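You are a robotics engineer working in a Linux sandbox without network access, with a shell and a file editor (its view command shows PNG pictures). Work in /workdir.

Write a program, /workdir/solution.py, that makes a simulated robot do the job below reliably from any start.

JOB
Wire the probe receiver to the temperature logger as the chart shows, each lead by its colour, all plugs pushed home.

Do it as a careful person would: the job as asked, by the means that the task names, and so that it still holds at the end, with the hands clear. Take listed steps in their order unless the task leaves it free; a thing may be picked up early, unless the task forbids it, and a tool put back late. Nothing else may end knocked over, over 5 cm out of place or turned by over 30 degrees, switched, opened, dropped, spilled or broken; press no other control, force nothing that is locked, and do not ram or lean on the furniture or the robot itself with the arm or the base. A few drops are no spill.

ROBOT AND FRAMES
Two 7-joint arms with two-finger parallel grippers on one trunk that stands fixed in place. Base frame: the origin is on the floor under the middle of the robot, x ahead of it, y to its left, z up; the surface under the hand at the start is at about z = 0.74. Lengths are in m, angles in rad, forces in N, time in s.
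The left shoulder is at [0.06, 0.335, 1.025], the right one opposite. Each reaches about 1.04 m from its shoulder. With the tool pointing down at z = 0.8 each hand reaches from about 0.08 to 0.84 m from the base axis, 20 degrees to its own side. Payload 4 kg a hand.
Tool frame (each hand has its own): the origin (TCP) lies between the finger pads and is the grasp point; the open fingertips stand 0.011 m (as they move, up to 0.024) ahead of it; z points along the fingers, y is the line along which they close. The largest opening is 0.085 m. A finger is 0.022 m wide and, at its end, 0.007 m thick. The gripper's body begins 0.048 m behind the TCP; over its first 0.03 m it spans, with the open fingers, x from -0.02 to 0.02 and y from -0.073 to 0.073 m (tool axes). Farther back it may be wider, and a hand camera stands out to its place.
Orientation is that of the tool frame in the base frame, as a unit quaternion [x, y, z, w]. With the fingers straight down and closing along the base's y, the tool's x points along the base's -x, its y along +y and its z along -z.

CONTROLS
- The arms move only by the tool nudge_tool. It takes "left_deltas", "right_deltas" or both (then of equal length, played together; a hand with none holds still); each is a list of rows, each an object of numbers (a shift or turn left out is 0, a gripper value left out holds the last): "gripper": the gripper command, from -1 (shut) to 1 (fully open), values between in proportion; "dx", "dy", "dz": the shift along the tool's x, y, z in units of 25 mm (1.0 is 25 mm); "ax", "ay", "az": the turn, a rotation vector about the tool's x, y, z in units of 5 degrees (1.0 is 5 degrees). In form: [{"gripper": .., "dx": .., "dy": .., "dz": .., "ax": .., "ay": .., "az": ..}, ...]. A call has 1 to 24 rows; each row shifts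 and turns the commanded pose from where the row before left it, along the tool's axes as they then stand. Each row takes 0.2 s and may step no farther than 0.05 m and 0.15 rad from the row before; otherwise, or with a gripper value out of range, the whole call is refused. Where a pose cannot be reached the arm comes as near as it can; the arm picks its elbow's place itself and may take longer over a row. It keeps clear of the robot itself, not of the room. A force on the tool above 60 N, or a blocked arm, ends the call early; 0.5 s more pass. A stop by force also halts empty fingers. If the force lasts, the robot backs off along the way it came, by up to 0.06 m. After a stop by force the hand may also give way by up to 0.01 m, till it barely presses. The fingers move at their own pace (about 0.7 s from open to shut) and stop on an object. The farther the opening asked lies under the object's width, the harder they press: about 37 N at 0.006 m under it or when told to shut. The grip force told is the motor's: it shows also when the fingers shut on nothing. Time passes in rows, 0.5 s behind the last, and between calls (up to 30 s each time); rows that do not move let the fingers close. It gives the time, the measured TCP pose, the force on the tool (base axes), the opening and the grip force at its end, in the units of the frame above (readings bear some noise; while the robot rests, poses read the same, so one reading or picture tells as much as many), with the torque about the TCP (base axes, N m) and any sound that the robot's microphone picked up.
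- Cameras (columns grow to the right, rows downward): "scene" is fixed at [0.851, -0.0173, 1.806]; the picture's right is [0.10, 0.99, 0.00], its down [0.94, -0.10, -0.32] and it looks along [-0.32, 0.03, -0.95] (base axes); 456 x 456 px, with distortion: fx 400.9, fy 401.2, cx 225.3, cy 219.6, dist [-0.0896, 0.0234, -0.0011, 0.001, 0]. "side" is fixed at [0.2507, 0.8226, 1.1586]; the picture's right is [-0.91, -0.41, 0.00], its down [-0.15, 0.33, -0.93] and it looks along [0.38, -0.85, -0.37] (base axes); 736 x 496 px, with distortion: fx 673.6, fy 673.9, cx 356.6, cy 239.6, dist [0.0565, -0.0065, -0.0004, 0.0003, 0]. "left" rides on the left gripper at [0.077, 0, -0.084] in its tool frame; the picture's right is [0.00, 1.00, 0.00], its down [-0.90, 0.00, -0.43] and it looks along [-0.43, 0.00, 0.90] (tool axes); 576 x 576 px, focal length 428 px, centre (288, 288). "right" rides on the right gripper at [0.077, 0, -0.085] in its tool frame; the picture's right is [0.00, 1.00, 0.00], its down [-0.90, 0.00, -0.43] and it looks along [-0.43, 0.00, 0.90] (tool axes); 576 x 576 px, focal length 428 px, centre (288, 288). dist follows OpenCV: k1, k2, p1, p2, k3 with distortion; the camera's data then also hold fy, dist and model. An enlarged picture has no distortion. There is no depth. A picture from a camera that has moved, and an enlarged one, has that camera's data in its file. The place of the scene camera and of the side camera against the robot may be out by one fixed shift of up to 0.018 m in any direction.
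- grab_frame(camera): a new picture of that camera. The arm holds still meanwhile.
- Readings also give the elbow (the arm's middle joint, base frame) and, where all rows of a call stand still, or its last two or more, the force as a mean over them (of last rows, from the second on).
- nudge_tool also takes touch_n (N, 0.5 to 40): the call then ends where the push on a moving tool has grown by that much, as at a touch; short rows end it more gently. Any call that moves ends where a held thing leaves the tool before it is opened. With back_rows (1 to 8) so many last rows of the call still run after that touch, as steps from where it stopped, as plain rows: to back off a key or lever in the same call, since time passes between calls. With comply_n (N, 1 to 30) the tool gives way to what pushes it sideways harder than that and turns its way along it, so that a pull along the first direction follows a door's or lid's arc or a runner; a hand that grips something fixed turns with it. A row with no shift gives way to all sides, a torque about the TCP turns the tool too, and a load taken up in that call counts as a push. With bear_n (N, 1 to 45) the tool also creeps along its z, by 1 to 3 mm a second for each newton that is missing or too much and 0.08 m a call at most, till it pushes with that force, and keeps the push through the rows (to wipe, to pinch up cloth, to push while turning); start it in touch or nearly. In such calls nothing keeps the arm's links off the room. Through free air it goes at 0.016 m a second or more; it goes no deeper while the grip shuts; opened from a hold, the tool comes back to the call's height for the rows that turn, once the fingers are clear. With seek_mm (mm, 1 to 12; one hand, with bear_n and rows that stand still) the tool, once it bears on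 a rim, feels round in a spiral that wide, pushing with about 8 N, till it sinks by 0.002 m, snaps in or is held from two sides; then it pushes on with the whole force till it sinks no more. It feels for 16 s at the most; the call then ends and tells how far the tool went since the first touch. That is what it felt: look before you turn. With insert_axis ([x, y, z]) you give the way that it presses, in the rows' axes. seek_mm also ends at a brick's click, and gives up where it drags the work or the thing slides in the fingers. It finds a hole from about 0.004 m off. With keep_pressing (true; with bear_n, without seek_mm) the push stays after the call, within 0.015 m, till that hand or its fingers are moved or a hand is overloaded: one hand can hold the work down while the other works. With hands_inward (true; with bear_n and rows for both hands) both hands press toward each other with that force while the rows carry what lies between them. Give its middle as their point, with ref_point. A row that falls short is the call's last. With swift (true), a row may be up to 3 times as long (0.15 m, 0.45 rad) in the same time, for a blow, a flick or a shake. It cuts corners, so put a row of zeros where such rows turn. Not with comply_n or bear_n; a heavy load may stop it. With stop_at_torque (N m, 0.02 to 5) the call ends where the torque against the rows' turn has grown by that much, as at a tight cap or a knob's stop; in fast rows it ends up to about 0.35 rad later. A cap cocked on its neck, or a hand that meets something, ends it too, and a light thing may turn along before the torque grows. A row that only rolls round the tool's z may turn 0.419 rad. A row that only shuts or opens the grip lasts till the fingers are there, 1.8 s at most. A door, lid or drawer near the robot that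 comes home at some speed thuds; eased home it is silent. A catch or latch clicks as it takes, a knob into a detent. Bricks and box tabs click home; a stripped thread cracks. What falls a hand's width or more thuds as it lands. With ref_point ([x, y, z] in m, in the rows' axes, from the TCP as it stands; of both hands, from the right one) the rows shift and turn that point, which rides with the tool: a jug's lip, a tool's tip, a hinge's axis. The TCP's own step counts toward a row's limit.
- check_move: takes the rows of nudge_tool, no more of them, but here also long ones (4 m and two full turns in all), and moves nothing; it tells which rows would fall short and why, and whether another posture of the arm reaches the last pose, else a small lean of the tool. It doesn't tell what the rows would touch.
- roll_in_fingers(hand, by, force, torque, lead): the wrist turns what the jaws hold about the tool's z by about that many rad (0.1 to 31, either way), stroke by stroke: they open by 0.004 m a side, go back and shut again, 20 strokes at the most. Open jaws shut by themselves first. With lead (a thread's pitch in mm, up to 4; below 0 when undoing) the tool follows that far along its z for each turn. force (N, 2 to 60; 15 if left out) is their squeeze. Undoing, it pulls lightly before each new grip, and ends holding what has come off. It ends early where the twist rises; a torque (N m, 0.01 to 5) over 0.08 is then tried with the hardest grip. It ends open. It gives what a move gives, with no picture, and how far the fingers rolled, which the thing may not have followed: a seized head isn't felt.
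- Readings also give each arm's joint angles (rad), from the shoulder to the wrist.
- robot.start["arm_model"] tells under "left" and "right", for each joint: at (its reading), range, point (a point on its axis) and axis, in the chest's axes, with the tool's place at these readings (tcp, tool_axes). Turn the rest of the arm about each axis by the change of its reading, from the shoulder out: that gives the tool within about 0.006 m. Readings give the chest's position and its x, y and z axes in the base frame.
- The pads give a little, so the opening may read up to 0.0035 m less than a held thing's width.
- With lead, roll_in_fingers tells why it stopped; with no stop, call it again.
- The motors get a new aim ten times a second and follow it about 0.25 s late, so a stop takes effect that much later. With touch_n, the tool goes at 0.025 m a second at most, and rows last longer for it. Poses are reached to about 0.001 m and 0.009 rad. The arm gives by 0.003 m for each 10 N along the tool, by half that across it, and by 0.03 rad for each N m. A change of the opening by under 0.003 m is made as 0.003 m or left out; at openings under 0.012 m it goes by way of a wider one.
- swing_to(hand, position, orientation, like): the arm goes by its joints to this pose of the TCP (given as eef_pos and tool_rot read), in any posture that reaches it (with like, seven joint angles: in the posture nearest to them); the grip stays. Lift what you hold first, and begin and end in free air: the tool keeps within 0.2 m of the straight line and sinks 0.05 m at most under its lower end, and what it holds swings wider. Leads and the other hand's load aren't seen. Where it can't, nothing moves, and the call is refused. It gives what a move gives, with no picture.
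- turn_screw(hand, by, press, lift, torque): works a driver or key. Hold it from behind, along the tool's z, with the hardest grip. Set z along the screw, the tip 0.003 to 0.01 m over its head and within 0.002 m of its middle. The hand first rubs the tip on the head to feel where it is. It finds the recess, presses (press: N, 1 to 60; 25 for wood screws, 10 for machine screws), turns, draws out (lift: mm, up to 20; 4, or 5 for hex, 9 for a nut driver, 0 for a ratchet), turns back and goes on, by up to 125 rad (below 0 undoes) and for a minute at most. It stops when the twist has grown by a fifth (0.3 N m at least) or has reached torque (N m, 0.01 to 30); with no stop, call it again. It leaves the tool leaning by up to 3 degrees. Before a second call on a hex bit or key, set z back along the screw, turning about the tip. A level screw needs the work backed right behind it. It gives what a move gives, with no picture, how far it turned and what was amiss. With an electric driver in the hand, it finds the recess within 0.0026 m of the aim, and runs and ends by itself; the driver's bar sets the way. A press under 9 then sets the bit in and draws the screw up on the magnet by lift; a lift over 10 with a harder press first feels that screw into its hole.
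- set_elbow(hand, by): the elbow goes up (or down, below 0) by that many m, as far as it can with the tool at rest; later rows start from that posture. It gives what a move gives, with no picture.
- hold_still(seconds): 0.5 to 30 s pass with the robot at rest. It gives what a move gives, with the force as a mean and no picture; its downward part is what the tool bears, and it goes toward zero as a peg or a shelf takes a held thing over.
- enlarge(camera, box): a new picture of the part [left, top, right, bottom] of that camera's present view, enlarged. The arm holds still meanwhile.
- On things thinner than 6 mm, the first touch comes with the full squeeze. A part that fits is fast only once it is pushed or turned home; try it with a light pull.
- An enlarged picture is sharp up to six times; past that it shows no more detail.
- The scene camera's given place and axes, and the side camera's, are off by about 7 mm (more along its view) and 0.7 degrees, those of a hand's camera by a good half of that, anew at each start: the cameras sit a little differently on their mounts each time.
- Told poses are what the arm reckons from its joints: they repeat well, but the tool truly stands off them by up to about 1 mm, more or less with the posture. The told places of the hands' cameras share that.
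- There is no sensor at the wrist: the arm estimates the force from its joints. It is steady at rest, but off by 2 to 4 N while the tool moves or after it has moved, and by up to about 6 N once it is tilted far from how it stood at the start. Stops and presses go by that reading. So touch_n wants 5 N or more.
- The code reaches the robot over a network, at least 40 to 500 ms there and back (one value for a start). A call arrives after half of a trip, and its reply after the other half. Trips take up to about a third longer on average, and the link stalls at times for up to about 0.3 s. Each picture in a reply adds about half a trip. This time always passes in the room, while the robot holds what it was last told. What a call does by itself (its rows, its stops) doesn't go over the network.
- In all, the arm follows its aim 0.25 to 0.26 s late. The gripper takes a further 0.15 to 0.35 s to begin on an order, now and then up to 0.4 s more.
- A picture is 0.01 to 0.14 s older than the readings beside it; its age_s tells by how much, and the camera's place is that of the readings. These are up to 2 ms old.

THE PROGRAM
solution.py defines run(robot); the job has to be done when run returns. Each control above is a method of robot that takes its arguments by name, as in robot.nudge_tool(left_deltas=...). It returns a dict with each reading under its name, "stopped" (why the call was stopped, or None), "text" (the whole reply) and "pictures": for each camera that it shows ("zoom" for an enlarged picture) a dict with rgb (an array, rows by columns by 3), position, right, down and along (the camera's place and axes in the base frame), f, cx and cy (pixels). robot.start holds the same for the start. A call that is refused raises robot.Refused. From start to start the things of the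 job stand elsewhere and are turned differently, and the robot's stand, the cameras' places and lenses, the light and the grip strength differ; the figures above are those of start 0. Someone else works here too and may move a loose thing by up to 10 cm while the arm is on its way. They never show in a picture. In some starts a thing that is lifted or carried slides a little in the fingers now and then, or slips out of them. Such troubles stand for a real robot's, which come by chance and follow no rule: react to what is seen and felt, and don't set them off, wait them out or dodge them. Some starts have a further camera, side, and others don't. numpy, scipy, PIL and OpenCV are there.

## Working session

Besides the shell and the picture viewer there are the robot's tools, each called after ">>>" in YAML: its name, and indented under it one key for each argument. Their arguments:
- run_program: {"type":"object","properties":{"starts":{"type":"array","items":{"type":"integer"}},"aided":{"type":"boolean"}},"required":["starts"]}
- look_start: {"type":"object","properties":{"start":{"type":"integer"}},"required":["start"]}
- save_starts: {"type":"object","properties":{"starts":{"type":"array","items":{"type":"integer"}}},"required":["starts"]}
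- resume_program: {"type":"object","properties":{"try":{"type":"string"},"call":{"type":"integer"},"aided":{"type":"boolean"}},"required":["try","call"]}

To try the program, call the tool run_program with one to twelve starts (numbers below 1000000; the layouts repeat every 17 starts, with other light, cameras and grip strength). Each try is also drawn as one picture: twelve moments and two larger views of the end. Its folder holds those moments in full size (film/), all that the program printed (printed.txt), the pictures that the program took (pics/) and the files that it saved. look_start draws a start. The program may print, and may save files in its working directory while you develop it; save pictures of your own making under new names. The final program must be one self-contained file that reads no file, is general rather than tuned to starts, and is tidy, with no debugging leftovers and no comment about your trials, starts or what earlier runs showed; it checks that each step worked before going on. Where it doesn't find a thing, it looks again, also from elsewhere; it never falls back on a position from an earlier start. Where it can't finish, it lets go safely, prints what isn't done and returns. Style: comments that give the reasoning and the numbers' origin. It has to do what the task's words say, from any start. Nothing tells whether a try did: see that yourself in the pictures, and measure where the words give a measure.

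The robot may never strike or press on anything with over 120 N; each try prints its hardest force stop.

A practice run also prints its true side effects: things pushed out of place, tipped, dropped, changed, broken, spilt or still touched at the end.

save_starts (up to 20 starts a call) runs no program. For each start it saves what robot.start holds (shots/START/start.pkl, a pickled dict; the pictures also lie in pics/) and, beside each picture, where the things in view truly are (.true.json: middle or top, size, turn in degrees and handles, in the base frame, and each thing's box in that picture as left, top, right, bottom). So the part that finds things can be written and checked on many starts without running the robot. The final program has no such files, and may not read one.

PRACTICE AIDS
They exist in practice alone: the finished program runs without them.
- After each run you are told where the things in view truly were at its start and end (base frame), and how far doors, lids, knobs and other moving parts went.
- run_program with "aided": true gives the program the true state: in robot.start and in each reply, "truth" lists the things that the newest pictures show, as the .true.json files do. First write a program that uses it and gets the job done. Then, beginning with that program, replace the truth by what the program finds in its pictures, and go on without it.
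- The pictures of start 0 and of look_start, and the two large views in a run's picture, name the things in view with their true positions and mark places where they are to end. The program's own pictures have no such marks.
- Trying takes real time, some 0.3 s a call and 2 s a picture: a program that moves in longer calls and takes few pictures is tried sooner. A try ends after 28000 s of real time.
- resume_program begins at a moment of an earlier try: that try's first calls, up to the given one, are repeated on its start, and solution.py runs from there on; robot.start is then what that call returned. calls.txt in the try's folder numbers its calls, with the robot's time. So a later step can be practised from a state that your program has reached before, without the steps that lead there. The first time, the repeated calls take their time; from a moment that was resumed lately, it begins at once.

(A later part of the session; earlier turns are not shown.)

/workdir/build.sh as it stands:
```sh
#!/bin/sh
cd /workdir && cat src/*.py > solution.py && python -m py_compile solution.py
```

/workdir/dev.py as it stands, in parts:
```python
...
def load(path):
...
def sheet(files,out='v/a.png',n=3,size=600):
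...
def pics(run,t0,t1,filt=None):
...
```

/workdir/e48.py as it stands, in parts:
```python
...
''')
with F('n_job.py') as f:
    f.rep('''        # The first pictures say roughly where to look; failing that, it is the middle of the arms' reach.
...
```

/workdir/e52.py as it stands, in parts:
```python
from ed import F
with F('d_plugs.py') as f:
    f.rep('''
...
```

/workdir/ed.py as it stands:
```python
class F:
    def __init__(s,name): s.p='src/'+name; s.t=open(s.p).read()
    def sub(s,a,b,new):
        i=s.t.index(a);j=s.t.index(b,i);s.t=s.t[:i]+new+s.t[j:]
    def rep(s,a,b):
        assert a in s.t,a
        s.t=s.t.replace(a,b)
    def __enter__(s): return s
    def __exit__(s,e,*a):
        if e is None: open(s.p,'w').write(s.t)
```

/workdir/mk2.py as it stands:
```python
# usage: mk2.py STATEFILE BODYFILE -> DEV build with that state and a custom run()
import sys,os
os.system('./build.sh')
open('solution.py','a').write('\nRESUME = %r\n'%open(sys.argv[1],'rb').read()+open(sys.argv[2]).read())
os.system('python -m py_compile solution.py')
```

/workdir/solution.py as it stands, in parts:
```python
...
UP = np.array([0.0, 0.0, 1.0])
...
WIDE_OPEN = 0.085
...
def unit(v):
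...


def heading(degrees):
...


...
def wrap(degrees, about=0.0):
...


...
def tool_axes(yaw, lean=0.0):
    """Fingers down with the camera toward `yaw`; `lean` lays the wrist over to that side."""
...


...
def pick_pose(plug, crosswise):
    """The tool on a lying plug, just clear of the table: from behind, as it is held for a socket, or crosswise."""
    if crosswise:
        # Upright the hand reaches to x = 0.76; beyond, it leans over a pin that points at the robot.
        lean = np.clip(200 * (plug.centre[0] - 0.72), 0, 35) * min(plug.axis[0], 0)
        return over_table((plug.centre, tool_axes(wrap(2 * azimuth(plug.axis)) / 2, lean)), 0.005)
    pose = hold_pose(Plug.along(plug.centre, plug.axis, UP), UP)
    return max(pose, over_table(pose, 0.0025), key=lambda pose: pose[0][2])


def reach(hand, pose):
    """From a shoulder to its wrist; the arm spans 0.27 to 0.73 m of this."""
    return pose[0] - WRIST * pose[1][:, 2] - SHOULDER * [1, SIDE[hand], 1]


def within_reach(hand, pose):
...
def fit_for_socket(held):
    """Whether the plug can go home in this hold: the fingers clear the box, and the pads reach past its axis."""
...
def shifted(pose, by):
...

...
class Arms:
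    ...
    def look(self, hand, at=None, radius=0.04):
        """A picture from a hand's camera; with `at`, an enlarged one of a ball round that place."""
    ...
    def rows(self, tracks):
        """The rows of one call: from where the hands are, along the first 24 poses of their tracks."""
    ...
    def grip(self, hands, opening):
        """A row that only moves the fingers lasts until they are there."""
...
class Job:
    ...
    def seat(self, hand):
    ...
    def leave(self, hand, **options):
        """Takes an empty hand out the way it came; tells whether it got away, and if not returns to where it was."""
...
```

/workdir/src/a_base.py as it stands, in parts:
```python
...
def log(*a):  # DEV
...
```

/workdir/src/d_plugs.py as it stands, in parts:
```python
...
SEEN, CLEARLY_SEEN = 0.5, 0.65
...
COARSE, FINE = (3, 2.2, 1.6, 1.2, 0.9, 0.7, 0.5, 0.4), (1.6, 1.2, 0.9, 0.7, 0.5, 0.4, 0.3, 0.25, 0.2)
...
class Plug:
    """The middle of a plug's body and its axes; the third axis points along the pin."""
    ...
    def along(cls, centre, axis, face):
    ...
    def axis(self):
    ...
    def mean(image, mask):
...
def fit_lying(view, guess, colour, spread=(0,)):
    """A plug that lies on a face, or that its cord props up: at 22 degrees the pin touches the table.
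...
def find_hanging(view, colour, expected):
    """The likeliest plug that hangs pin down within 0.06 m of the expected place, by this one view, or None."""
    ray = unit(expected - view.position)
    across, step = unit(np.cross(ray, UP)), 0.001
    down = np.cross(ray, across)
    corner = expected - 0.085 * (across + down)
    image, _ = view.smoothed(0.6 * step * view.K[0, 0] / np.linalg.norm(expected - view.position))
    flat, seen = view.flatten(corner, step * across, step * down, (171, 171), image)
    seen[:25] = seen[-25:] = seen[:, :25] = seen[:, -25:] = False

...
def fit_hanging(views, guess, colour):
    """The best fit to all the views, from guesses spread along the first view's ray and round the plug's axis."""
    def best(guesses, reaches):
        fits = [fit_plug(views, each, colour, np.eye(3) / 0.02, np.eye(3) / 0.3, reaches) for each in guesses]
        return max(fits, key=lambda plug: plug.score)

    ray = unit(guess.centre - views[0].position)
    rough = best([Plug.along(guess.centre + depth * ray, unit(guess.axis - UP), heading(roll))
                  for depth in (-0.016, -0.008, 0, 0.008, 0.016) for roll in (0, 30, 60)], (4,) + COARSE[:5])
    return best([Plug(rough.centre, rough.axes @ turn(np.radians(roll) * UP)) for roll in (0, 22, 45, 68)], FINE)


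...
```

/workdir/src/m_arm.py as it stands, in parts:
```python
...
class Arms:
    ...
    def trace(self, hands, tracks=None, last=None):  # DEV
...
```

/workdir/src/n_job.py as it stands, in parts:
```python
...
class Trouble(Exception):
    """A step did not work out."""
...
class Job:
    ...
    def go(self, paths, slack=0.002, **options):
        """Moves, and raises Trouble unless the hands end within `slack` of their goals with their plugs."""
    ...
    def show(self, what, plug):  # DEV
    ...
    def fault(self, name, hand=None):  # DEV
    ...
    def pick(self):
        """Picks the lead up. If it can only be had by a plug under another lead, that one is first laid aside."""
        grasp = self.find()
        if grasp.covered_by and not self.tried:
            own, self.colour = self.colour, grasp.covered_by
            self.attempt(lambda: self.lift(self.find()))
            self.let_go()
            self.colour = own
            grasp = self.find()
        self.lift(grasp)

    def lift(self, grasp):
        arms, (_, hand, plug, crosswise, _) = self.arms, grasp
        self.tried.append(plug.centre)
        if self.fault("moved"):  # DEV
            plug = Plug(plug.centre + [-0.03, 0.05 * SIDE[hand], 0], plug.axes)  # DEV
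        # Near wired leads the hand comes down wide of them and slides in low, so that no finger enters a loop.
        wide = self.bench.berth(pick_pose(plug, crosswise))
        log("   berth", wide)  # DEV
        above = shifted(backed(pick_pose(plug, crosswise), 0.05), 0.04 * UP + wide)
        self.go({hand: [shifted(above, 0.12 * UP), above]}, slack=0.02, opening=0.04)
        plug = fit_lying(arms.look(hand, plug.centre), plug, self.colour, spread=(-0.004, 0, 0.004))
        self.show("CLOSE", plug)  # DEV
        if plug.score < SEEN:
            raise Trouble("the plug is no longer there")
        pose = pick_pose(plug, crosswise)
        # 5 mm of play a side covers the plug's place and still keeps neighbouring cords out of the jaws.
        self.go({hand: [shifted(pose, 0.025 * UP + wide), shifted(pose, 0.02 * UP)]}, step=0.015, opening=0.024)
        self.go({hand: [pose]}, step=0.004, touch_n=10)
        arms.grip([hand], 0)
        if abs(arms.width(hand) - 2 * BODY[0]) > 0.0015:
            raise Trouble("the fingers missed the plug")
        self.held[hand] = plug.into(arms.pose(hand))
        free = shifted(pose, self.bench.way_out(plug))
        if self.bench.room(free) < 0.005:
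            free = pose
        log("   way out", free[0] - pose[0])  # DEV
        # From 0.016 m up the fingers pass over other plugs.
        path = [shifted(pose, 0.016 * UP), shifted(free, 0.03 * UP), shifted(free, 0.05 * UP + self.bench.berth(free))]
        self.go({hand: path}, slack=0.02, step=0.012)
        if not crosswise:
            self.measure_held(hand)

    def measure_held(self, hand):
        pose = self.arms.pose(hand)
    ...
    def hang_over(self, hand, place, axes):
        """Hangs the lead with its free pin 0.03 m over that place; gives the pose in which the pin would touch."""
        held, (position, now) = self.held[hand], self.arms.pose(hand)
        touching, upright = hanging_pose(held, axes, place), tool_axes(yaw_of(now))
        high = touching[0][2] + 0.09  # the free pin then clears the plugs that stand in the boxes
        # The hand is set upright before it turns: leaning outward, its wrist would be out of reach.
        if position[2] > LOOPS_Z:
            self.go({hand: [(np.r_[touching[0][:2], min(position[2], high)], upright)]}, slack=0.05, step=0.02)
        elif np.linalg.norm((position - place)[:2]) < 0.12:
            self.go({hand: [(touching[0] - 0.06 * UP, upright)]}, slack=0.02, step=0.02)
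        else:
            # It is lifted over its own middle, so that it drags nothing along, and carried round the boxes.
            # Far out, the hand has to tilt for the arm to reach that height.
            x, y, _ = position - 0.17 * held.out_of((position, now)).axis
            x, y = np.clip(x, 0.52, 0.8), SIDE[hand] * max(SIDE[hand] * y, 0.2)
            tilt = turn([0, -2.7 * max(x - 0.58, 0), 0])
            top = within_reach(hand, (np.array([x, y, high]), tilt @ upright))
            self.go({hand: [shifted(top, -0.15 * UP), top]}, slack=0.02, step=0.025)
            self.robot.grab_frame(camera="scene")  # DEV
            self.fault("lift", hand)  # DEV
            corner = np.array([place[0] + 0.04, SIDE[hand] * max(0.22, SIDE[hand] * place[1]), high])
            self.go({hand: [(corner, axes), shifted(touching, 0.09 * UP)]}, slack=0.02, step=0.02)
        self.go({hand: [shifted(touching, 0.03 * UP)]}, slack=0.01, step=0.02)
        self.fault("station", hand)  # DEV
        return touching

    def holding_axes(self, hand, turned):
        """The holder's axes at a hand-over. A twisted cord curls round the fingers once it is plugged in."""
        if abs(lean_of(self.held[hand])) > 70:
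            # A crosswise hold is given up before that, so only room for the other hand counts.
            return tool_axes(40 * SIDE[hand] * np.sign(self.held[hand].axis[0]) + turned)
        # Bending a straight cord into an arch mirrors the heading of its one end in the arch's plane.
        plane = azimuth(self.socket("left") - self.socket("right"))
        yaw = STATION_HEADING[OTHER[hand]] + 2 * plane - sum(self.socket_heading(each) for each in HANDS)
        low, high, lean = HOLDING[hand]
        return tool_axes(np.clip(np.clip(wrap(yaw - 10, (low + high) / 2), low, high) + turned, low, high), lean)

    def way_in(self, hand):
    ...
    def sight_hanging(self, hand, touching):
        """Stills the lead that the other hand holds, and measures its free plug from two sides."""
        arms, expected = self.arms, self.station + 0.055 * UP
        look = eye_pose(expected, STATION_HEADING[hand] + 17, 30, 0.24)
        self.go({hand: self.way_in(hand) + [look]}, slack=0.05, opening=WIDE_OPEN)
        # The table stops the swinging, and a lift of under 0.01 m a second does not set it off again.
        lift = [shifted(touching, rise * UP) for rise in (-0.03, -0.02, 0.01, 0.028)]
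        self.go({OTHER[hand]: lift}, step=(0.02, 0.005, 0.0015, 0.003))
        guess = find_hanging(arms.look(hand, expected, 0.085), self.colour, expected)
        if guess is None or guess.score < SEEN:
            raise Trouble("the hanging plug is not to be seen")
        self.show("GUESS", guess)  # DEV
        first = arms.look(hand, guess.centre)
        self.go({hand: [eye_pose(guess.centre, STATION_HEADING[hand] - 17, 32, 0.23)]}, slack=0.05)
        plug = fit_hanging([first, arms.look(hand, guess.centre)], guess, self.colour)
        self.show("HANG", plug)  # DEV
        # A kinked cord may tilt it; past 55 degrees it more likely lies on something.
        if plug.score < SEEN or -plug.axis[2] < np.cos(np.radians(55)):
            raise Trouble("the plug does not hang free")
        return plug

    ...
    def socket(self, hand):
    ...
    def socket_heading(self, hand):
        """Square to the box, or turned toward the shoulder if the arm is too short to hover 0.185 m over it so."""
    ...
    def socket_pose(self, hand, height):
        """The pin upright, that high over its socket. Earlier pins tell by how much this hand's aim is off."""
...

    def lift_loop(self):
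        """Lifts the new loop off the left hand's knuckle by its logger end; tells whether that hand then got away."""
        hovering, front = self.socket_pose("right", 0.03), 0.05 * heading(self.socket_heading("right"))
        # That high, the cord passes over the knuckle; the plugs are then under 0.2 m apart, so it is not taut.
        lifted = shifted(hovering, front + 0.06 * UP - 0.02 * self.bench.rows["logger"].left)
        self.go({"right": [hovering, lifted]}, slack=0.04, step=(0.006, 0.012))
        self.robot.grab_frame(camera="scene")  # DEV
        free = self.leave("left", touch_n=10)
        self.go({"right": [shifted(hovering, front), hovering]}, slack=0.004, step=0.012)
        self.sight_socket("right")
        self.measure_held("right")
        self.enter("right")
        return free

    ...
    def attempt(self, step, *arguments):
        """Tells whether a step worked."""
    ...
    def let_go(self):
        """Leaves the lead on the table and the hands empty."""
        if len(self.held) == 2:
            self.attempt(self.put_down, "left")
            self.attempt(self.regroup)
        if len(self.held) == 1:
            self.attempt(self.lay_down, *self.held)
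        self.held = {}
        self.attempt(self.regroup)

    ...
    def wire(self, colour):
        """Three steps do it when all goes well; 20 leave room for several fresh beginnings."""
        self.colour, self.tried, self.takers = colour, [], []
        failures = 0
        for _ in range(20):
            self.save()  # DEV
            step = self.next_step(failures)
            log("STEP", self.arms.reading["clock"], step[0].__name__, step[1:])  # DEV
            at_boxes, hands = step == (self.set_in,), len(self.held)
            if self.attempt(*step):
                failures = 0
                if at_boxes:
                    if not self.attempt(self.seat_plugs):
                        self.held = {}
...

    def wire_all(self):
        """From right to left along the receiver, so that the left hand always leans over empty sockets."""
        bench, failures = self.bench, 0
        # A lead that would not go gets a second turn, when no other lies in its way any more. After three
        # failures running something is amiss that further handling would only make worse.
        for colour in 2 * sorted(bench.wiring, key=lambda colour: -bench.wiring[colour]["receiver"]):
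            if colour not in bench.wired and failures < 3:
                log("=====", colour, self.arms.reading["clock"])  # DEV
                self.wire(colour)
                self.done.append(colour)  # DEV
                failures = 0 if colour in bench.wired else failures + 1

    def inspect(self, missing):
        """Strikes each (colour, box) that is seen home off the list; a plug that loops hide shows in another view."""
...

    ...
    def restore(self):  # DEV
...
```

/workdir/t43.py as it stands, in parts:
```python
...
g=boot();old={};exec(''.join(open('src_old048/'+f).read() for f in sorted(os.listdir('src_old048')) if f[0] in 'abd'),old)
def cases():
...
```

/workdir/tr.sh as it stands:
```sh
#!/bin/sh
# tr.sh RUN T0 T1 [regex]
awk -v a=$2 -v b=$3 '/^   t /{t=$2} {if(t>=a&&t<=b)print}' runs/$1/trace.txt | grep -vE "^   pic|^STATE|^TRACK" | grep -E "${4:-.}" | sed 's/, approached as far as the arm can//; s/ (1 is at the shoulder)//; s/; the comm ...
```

View /workdir/v/a.png

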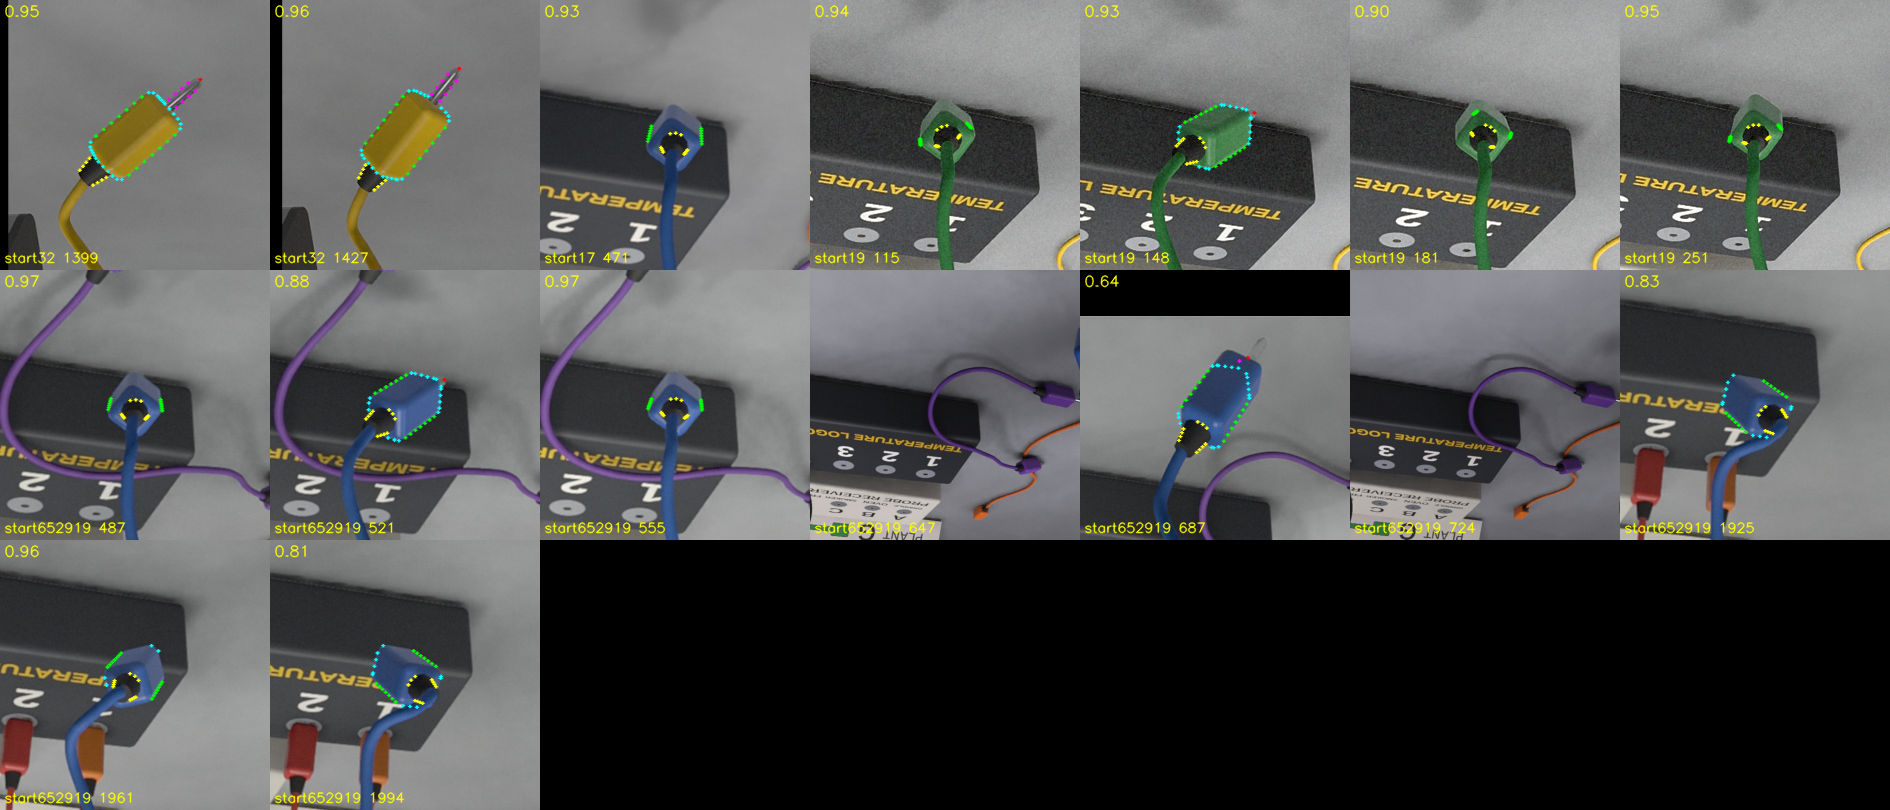

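```bash
cd /workdir && cat > e53.py <<'E'
from ed import F
with F('d_plugs.py') as f:
    f.rep('within 0.06 m of the expected place','within 0.07 m of the expected place')
    f.rep('''    rough = best([Plug.along(guess.centre + depth * ray, unit(guess.axis - UP), heading(roll))
                  for depth in (-0.016, -0.008, 0, 0.008, 0.016) for roll in (0, 30, 60)], (4,) + COARSE[:5])
''','''    starts = product((-0.016, -0.008, 0, 0.008, 0.016), (guess.axis, guess.axis - UP), (0, 30, 60))
    rough = best([Plug.along(guess.centre + depth * ray, axis, heading(roll)) for depth, axis, roll in starts],
                 (4,) + COARSE[:5])
''')
with F('n_job.py') as f:
    f.rep('''        plug = fit_lying(arms.look(hand, plug.centre), plug, self.colour, spread=(-0.004, 0, 0.004))
        self.show("CLOSE", plug)  # DEV
        if plug.score < SEEN:
            raise Trouble("the plug is no longer there")
''','''        plug = self.sight_lying(hand, plug)
''')
    f.rep('''    def lift(self, grasp):
''','''    def sight_lying(self, hand, guess):
        """Measures a plug from close by. In the clear it scores over 0.8; else a finger may have to make way."""
        fits = []
        for opening in (None, WIDE_OPEN, 0.012):
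            if opening:
                self.arms.grip([hand], opening)
            fits.append(fit_lying(self.arms.look(hand, guess.centre), guess, self.colour, spread=(-0.004, 0, 0.004)))
            self.show("CLOSE", fits[-1])  # DEV
            if fits[-1].score > 0.8:
                break
        if opening:
            self.arms.grip([hand], 0.04)
        plug = max(fits, key=lambda plug: plug.score)
        if plug.score < SEEN:
            raise Trouble("the plug is no longer there")
        return plug

    def lift(self, grasp):
''')
    f.rep('''        if not crosswise:
            self.measure_held(hand)

''','''        if crosswise:
            return
        self.measure_held(hand)
        # Hanging from this hold kinks the cord by some 45 degrees at the plug, which is then hard to take anew.
        if self.fault("poor"): self.held[hand].score = 0  # DEV
        if not fit_for_socket(self.held[hand]) and len(self.tried) < 3:
            self.go({hand: [path[1], shifted(free, 0.016 * UP)]}, slack=0.02, step=0.012)
            del self.held[hand]
            arms.grip([hand], 0.024)
            self.go({hand: path[1:]}, slack=0.02, step=0.012)
            raise Trouble("the plug has slid in the fingers")

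''')
    f.rep('''        # A kinked cord may tilt it; past 55 degrees it more likely lies on something.
        if plug.score < SEEN or -plug.axis[2] < np.cos(np.radians(55)):
''','''        # A kinked cord may tilt it; past 60 degrees it more likely lies on something.
        if plug.score < SEEN or -plug.axis[2] < np.cos(np.radians(60)):
''')
    f.rep('''        return tool_axes(np.clip(np.clip(wrap(yaw - 10, (low + high) / 2), low, high) + turned, low, high), lean)
''','''        middle = (low + high) / 2
        yaw = np.clip(wrap(yaw - 10, middle), low, high)
        # A turn that would leave the range is made twice the other way.
        return tool_axes(np.clip(yaw + turned * (1 if low <= yaw + turned <= high else -2), low, high), lean)
''')
    f.sub('    def lift_loop(self):','        self.robot.grab_frame(camera="scene")  # DEV\n        free =','''    def lift_loop(self):
        """Draws the new loop off the left hand by its logger end; tells whether that hand then got away."""
        hovering, front = self.socket_pose("right", 0.03), 0.05 * heading(self.socket_heading("right"))
        # Lifted, the cord passes over the knuckle; drawn 0.04 m to the right of the other plug, it comes out from
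        # under the block on the gripper's back. The plugs stay under 0.2 m apart, so it is not taut.
        left, lifted = self.bench.rows["logger"].left, shifted(hovering, 0.06 * UP)
        aside = max((self.socket("right") - self.socket("left")) @ left + 0.04, 0.02)
        path = [hovering, shifted(lifted, front / 2 - 0.02 * left), shifted(lifted, front - aside * left)]
        self.go({"right": path}, slack=0.04, step=(0.006, 0.012, 0.012))
''')
    f.sub('    def wire_all(self):','    def inspect(','''    def wire_all(self):
        """From right to left along the receiver, so that the left hand always leans over empty sockets."""
        bench = self.bench
        for colour in sorted(bench.wiring, key=lambda colour: -bench.wiring[colour]["receiver"]):
            log("=====", colour, self.arms.reading["clock"])  # DEV
            # A lead that is passed over cannot be made up for later, so it gets its second turn at once.
            if not self.wire(colour) and not self.wire(colour) and self.gave_up:
                break
''' if False else '''    def wire_all(self):
        """From right to left along the receiver, so that the left hand always leans over empty sockets."""
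        bench, failures = self.bench, 0
        # For that reason a lead that would not go gets its second turn at once. After two such leads something
        # is amiss that further handling would only make worse.
        for colour in sorted(bench.wiring, key=lambda colour: -bench.wiring[colour]["receiver"]):
            log("=====", colour, self.arms.reading["clock"])  # DEV
            if failures < 2 and colour not in bench.wired and not (self.wire(colour) or self.wire(colour)):
                failures += 1
            self.done.append(colour)  # DEV

''')
    f.rep('''        """Three steps do it when all goes well; 20 leave room for several fresh beginnings."""''','''        """Tells whether the lead got plugged in. That takes three steps at best; 20 allow for fresh beginnings."""''')
    f.rep('''                        self.attempt(self.regroup)
                    return
''','''                        self.attempt(self.regroup)
                    return True
''')
    f.rep('''                break
        self.let_go()
''','''                break
        self.let_go()
        return False
''')
    f.rep("if failures < 2 and colour not in bench.wired and not (self.wire(colour) or self.wire(colour)):\n                failures += 1\n            self.done.append(colour)  # DEV","if colour in self.done: continue  # DEV\n            if failures < 2 and not (self.wire(colour) or self.wire(colour)):\n                failures += 1\n            self.done.append(colour)  # DEV")
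E
python e53.py && ./build.sh && cp final_047.py solution.py && cat > t44.py <<'E'
from t43 import *
def two(c):
    run,t,hand,colour,info,sf=c;st=pickle.load(open(sf,'rb'))
    fs=[f for f in pics(run,t+0.5,t+60) if 'zoom' in f]
    cam=g['Camera'](dict(rgb=np.ones((576,576,3))));cam.gain,cam.mount=st['cameras'][hand]
    V=[g['View'](load(f),cam) for f in fs[:3]];r=[]
    for m in(old,g):
        p=m['find_hanging'](V[0],colour,st['station']+[0,0,0.055]);r.append(m['fit_hanging'](V[1:],p,colour))
    return run,t,colour,np.linalg.norm(r[0].centre-r[1].centre)*1000,np.degrees(np.linalg.norm(r[0].axis-r[1].axis)),r[0].score,r[1].score
C=[c for c in cases() if 'tilt' in c[4]]
with Pool(2) as P: R=P.map(two,C,4)
a=np.array([r[3:] for r in R]);print(len(R),np.percentile(a,[0,50,95,100],axis=0).round(2))
for r in R:
    if r[3]>1 or r[4]>3: print(r)
import re
S=[float(m) for f in glob.glob('runs/0[34]*/trace.txt') for m in re.findall(r'CLOSE .* score (\S+)',open(f).read())]
print('close scores',len(S),np.mean(np.array(S)<0.8),np.sort(S)[:25])
E
python t44.py
```

```text
numpy/_core/fromnumeric.py:3860: RuntimeWarning: Mean of empty slice.
  return _methods._mean(a, axis=axis, dtype=dtype,
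numpy/_core/_methods.py:144: RuntimeWarning: invalid value encountered in divide
  ret = ret.dtype.type(ret / rcount)
numpy/_core/fromnumeric.py:3860: RuntimeWarning: Mean of empty slice.
  return _methods._mean(a, axis=axis, dtype=dtype,
numpy/_core/_methods.py:144: RuntimeWarning: invalid value encountered in divide
  ret = ret.dtype.type(ret / rcount)
multiprocessing.pool.RemoteTraceback: 
"""
Traceback (most recent call last):
  File "/workdir/t44.py", line 8, in two
    p=m['find_hanging'](V[0],colour,st['station']+[0,0,0.055]);r.append(m['fit_hanging'](V[1:],p,colour))
                                                                        ~~~~~~~~~~~~~~~~^^^^^^^^^^^^^^^^
  File "<string>", line 667, in fit_hanging
AttributeError: 'NoneType' object has no attribute 'centre'
"""

The above exception was the direct cause of the following exception:

Traceback (most recent call last):
  File "/workdir/t44.py", line 11, in <module>
    with Pool(2) as P: R=P.map(two,C,4)
                         ~~~~~^^^^^^^^^
AttributeError: 'NoneType' object has no attribute 'centre'
```

```bash
cd /workdir && sed -i "s|p=m\['find_hanging'\](V\[0\],colour,st\['station'\]+\[0,0,0.055\]);r.append|p=m['find_hanging'](V[0],colour,st['station']+[0,0,0.055])\n        if p is None: print('none',run,t,fs[0]);return\n        r.append|; s|^a=np.array|R=[r for r in R if r];a=np.array|" t44.py && python t44.py 2>&1 | grep -v "Warning\|_methods\|ret =" | tail -40
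```

```text
none 041_start27 1115.2 runs/041_start27/pics/565_zoom.png
none 041_start49 69.8 runs/041_start49/pics/041_zoom.png
none 041_start21 347.1 runs/041_start21/pics/197_zoom.png
none 041_start21 488.9 runs/041_start21/pics/269_zoom.png
none 048_start21 73.7 runs/048_start21/pics/044_zoom.png
none 048_start21 294.0 runs/048_start21/pics/175_zoom.png
195 [[0.   0.   0.8  0.8 ]
 [0.   0.   0.94 0.94]
 [0.01 0.01 0.98 0.98]
 [0.13 0.11 0.99 0.99]]
close scores 162 0.06172839506172839 [0.15 0.46 0.55 0.62 0.63 0.63 0.64 0.64 0.67 0.77 0.86 0.87 0.87 0.88 0.88 0.88 0.89 0.89 0.89 0.89 0.89 0.9  0.9  0.9  0.9 ]
```

```bash
cd /workdir && ls -d runs/04[56]*; for r in runs/04[56]*; do head -2 $r/calls.txt; grep -E "LEAVE" $r/trace.txt | cut -c1-100; done; tail -22 runs/046*/solution.py | cut -c1-160 | grep -v RESUME; cat > body.txt <<'E'
def run(robot):
    job = Job(robot); job.restore(); arms = job.arms
    arms.reading = robot.hold_still(seconds=0.5)
    job.colour = "orange"; job.held.pop("left")
    job.snapped = set(); job.bench.wired.append("orange")
    free = job.lift_loop()
    job.seat("right"); job.leave("right")
    print("free", free)
    job.go({"left": [(np.array([0.6, 0.25, 1.02]), tool_axes(70, 10))], "right": [(np.array([0.48, -0.22, 1.02]), tool_axes(120, 10))]}, slack=0.05)
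    print(job.wire("red"))
E
python mk2.py runs/048_start21/state_1026.3.pkl body.txt
```

```text
runs/045_start590866
runs/046_start590866
1 8.2 s swing_to
2 16.2 s swing_to
1 8.2 s swing_to
2 16.2 s swing_to

def run(robot):
    if robot.start["clock"] > 0:  # DEV
        robot.start["pictures"] = {h: {"rgb": np.ones((576, 576, 3))} for h in HANDS}  # DEV
    Job(robot).run()

def run(robot):
    global fit_seated
    robot.start["pictures"] = {h: {"rgb": np.ones((576, 576, 3))} for h in HANDS}
    j = Job(robot); j.restore(); j.colour = "yellow"; j.snapped = {"left"}
    log("--- natural")
    j.attempt(j.confirm_home, "left")
    real = fit_seated
    for fake in (0.0018, 0.003, 0.003):
        log("--- forced", fake)
        count = []
        def fit_seated(*a):
            plug, gap = real(*a); count.append(1); log("   real gap %.1f" % (1000 * gap))
            return plug, (fake if len(count) == 1 else gap)
        j.attempt(j.confirm_home, "left")
    robot.grab_frame(camera="scene")
```

>>> resume_program:
  try: "048_start21"
  call: 515

```text
start 21: the program ran to its end; ended at 1253 s after 86 calls; force stops 0; side effects: none; picture: runs/052_start21/film.png
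truly, at the start (base frame, m): red lead middle [0.636, -0.282, 0.744]; red plug middle [0.782, -0.234, 0.747], turned -77.0 degrees; red plug middle [0.493, -0.338, 0.747], turned -70.0 degrees; orange lead middle [0.711, 0.29, 0.742]; orange plug middle [0.862, 0.307, 0.747], turned -84.0 degrees; orange plug middle [0.561, 0.274, 0.747], turned -84.0 degrees; purple lead middle [0.779, 0.378, 0.742]; purple plug middle [0.928, 0.354, 0.747], turned -99.0 degrees; purple plug middle [0.629, 0.402, 0.747], turned -99.0 degrees; blue lead middle [0.629, -0.173, 0.742]; blue plug middle [0.78, -0.17, 0.747], turned -89.0 degrees; blue plug middle [0.477, -0.175, 0.747], turned -89.0 degrees; white lead middle [0.697, 0.48, 0.742]; white plug middle [0.84, 0.53, 0.747], turned -71.0 degrees; white plug middle [0.554, 0.43, 0.747], turned -71.0 degrees; yellow lead middle [0.576, 0.339, 0.742]
truly, at the end (base frame, m): red lead middle [0.702, 0.155, 0.856]; red plug middle [0.62, 0.141, 0.793], turned 92.0 degrees; red plug middle [0.722, 0.173, 0.793], turned -178.0 degrees; orange lead middle [0.715, 0.168, 0.832]; orange plug middle [0.619, 0.179, 0.793], turned 91.0 degrees; orange plug middle [0.723, 0.135, 0.793], turned 0.0 degrees; purple lead middle [0.66, 0.031, 0.863]; purple plug middle [0.724, 0.097, 0.793], turned 1.0 degrees; purple plug middle [0.624, 0.027, 0.793], turned -178.0 degrees; blue lead middle [0.676, 0.058, 0.858]; blue plug middle [0.621, 0.103, 0.793], turned 88.0 degrees; blue plug middle [0.725, 0.059, 0.793], turned 63.0 degrees; white lead middle [0.64, 0.027, 0.862]; white plug middle [0.726, 0.021, 0.793], turned -3.0 degrees; white plug middle [0.622, 0.065, 0.793], turned 178.0 degrees; yellow lead middle [0.653, -0.062,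 0.861]
free True
True
```

```bash
cd /workdir && cp final_047.py solution.py; grep -E "^LEAVE" runs/*/trace.txt | grep -v " None$" | cut -c1-120; for r in runs/03[4-9]* runs/040* runs/042*; do echo $r $(wc -l < $r/calls.txt) $(grep -c . $r/trace.txt 2>/dev/null) $(grep -m1 "^   t " $r/trace.txt 2>/dev/null | cut -c1-20); done
```

```text
runs/040_start32/trace.txt:LEAVE left green 143.5 [0.0286 0.0161 0.0216] [-0.6 -5.4 -0.9] stopped in row 6 (left hand): 
runs/048_start21/trace.txt:LEAVE left orange 1072.0 [0.0031 0.0001 0.0011] [-1.  -0.9 -3.8] stopped in row 2 (left hand)
runs/048_start21/trace.txt:LEAVE left orange 1079.7 [ 0.0035 -0.004   0.0019] [-3.7 -1.7 -1.5] stopped in row 2 (left ha
runs/049_start21/trace.txt:LEAVE left orange 1102.1 [0.006  0.0013 0.002 ] [-0.9 -0.7 -0.9] stopped in row 3 (left hand)
runs/034_start32 82 3 t 145.2 right [ 0
runs/035_start32 86 3 t 144.8 right [ 0
runs/036_start32 89 32 t 126.5 left [ 0.
runs/037_start32 98 34 t 126.5 left [ 0.
runs/038_start32 92 25 t 126.5 left [ 0.
runs/039_start32 88 23 t 126.5 left [ 0.
runs/040_start32 106 43 t 126.5 left [ 0.
runs/042_start27 586 32 t 1230.9 left [0.
```

```bash
cd /workdir && tail -12 runs/040_start32/solution.py | cut -c1-200 | grep -v "^RESUME"; sed -n '74,92p' runs/040_start32/calls.txt; grep -E "LEAVE|RELAX|SEATED" runs/040_start32/trace.txt | cut -c1-120; ls runs/033_start32/state_{9,10,11}*.pkl | head -5
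```

```text
    job.release("left")
    a.move({"right": [h]}, step=0.008)
    job.enter("right"); look()
    free = job.leave("left", touch_n=6)
    print("first", free)
    if not free:
        print("free", job.lift_loop())
    look()
    job.seat("right"); job.leave("right"); look()
    print("".join(l for l in open("trace.txt") if l[:4] in ("LEAV", "ENTE", "SEAT", "RING", "HELD")))

74 138.2 s nudge_tool
75 140.5 s nudge_tool
76 140.6 s enlarge
77 143.5 s nudge_tool
78 143.6 s enlarge
79 144.8 s nudge_tool
80 148.2 s nudge_tool
81 148.4 s enlarge
82 153.1 s nudge_tool
83 154.7 s nudge_tool
84 157.5 s nudge_tool
85 157.6 s enlarge
86 157.8 s enlarge
87 159.9 s nudge_tool
88 162.2 s nudge_tool
89 163.8 s nudge_tool
90 165.2 s nudge_tool
91 165.3 s enlarge
92 167.0 s nudge_tool
RELAX left 128.2 tip [ -0.5  -0.5 -14.2] F [-1.0, -2.9, 4.3] grip 25.8  
LEAVE left green 143.5 [0.0286 0.0161 0.0216] [-0.6 -5.4 -0.9] stopped in row 6 (left hand): the force on the tool chang
LEAVE left green 153.1 [0.0246 0.0698 0.0415] [-0.8 -2.9  0.5] None
RELAX right 179.8 tip [  2.2   0.1 -13.8] F [2.2, -2.4, 3.8] grip 25.6  
SEATED right gap 0.5 score 0.95 [ 0.1  0.3 14.5] True
LEAVE right green 185.0 [-0.0708 -0.0007  0.0413] [ 0.8 -2.2  0.8] None
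runs/033_start32/state_100.4.pkl
runs/033_start32/state_1010.6.pkl
runs/033_start32/state_1034.7.pkl
runs/033_start32/state_1127.6.pkl
runs/033_start32/state_1153.1.pkl
```

```bash
cd /workdir && python - <<'E'
import re
t=open('runs/040_start32/solution.py').read()
l=[x for x in t.split('\n') if x.startswith('RESUME')][-1]
d={};exec(l,d);open('state32.pkl','wb').write(d['RESUME'])
import pickle;s=pickle.loads(d['RESUME']);print(s.keys(),list(s['held']),s['done'])
E
cat > body.txt <<'E'
def run(robot):
    job = Job(robot); job.restore(); arms = job.arms
    arms.reading = robot.hold_still(seconds=0.5)
    job.colour = "green"; job.held.pop("left")
    job.measure_held("right")
    free = job.lift_loop()
    job.seat("right"); job.leave("right")
    print("free", free)
    print("".join(l for l in open("trace.txt") if l[:4] in ("LEAV", "ENTE", "SEAT")))
E
python mk2.py state32.pkl body.txt
```

```text
dict_keys(['rows', 'wiring', 'prints', 'station', 'done', 'held', 'cameras']) ['right', 'left'] []
```

>>> resume_program:
  try: "040_start32"
  call: 79

```text
start 32: the program ran to its end; ended at 181 s after 22 calls; force stops 0; side effects: none; picture: runs/053_start32/film.png
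truly, at the start (base frame, m): red lead middle [0.772, -0.289, 0.742]; red plug middle [0.923, -0.284, 0.747], turned -88.0 degrees; red plug middle [0.62, -0.294, 0.747], turned -88.0 degrees; orange lead middle [0.635, 0.141, 0.742]; orange plug middle [0.786, 0.148, 0.747], turned -87.0 degrees; orange plug middle [0.483, 0.134, 0.747], turned -87.0 degrees; purple lead middle [0.814, 0.23, 0.742]; purple plug middle [0.964, 0.211, 0.747], turned -97.0 degrees; purple plug middle [0.663, 0.25, 0.747], turned -98.0 degrees; blue lead middle [0.609, -0.224, 0.742]; blue plug middle [0.76, -0.235, 0.747], turned -94.0 degrees; blue plug middle [0.458, -0.212, 0.747], turned -95.0 degrees; white lead middle [0.584, 0.391, 0.742]; white plug middle [0.724, 0.448, 0.747], turned -68.0 degrees; white plug middle [0.443, 0.335, 0.747], turned -68.0 degrees; yellow lead middle [0.663, 0.216, 0.742]
truly, at the end (base frame, m): red lead middle [0.772, -0.289, 0.742]; red plug middle [0.923, -0.284, 0.747], turned -88.0 degrees; red plug middle [0.62, -0.294, 0.747], turned -88.0 degrees; orange lead middle [0.635, 0.141, 0.742]; orange plug middle [0.786, 0.148, 0.747], turned -87.0 degrees; orange plug middle [0.483, 0.134, 0.747], turned -87.0 degrees; purple lead middle [0.814, 0.23, 0.742]; purple plug middle [0.964, 0.211, 0.747], turned -97.0 degrees; purple plug middle [0.663, 0.25, 0.747], turned -98.0 degrees; blue lead middle [0.609, -0.224, 0.742]; blue plug middle [0.76, -0.235, 0.747], turned -94.0 degrees; blue plug middle [0.458, -0.212, 0.747], turned -95.0 degrees; white lead middle [0.584, 0.391, 0.742]; white plug middle [0.724, 0.448, 0.747], turned -68.0 degrees; white plug middle [0.443, 0.335, 0.747], turned -68.0 degrees; yellow lead middle [0.663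, 0.216, 0.742]
free True
LEAVE left green 155.6 [0.0248 0.0696 0.0421] [ 0.8 -2.7  1.1] None
ENTER right 165.0 tip [-0.3  0.4 -6.4] F [-1.2, -0.9, 5.4] grip 25.2  
SEATED right gap 0.3 score 0.98 [ 0.2 -0.1 14.3] True
LEAVE right green 179.2 [-0.0692 -0.0002  0.042 ] [ 1.4 -2.1  0.8] None
```

```bash
cd /workdir && cp final_047.py solution.py; python - <<'E'
from dev import *
fs=pics('048_start652919',168,330)
print([f.split('/')[-1] for f in fs])
fs=[f for f in fs if 'zoom' not in f]+[f for f in fs if 'zoom' in f][:4]
sheet(fs[:12],n=4,size=456)
E
W=150 ./tr.sh 048_start652919 168 205 "LYING|CLOSE|^   t .*left|way out"
```

```text
['111_scene.png', '113_left.png', '114_right.png', '117_zoom.png', '122_zoom.png', '125_scene.png', '134_zoom.png', '135_zoom.png', '137_zoom.png', '142_zoom.png', '146_zoom.png', '148_zoom.png', '150_scene.png', '151_zoom.png', '152_zoom.png', '153_zoom.png', '154_zoom.png', '169_zoom.png', '180_zoom.png', '185_scene.png', '187_left.png', '188_right.png', '190_zoom.png', '196_zoom.png', '198_scene.png']
   t 168.7 left [0.6003 0.2508 1.0198] [ 0.3  0.8 -0.2] F [1.8, -0.2, 0.8] w 0.0259 q [ 0.08  0.62  0.06  1.08 -0.2   1.49 -1.22]
   t 173.8 left [0.6668 0.3089 1.0825] [-0.5 -1.1 -0. ] F [0.3, 0.0, 1.8] w 0.0853 q [-0.03  0.44 -0.13  1.25  0.1   1.07 -0.11]
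LYING 0.00 left along room 0.054 covered None yellow [0.7709 0.2447 0.7469] [ 0.9956  0.0936 -0.0042] tilt 89.8 roll 89 score 0.94 None
LYING 0.30 left cross room 0.093 covered None yellow [0.4711 0.2308 0.747 ] [-0.997  -0.0696 -0.0337] tilt 88.1 roll 3 score 0.95 None
LYING 0.30 left cross room 0.039 covered None yellow [0.7709 0.2447 0.7469] [ 0.9956  0.0936 -0.0042] tilt 89.8 roll 89 score 0.94 None
   t 180.5 left [0.7165 0.2393 0.8397] [-0.7 -0.4  0.1] F [0.3, 1.2, 1.2] w 0.04 q [ 0.7   0.87  0.68  1.9   0.38 -0.34 -0.93]
CLOSE yellow [0.7705 0.244  0.7473] [ 0.9951  0.091  -0.0393] tilt 87.7 roll 48 score 0.93 None
   t 183.1 left [0.755  0.2434 0.7871] [0.4 0.8 0.1] F [1.0, 2.2, 2.3] w 0.0241 q [ 0.6   1.    0.6   1.75  0.37 -0.31 -0.94]
   t 185.0 left [0.754  0.2428 0.7673] [-0.6  0.2  0.3] F [1.2, 1.7, 2.6] w 0.0241 q [ 0.61  1.05  0.61  1.75  0.34 -0.34 -0.94]
   t 186.4 left [0.7541 0.2432 0.7676]  F [0.7, 1.5, 1.6] w 0.014 q [ 0.6   1.05  0.6   1.74  0.35 -0.34 -0.94]
   way out [0. 0. 0.]
   t 188.3 left [0.754  0.2417 0.8173] [-0.6 -0.9  0.3] F [0.4, 1.0, 0.7] w 0.014 q [ 0.58  0.92  0.56  1.75  0.41 -0.24 -0.91]
   t 193.0 left [0.5841 0.2276 1.1401] [-0.7  0.2 -1.8] F [0.0, -0.3, -0.5] w 0.014 q [ 0.06  0.58 -0.33  0.79  0.18  1.78 -0.38]
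   t 198.2 left [ 0.4475 -0.0159  1.1418] [ 0.9  0.1 -0.1] F [1.3, 1.3, 1.6] w 0.014 q [ 0.37  0.44 -0.62  1.09  0.27  1.52 -0.13]
   t 199.6 left [ 0.4466 -0.0159  1.0823] [0.  0.1 0.4] F [0.4, 0.4, 1.4] w 0.014 q [ 0.35  0.44 -0.61  1.28  0.28  1.33 -0.15]
```

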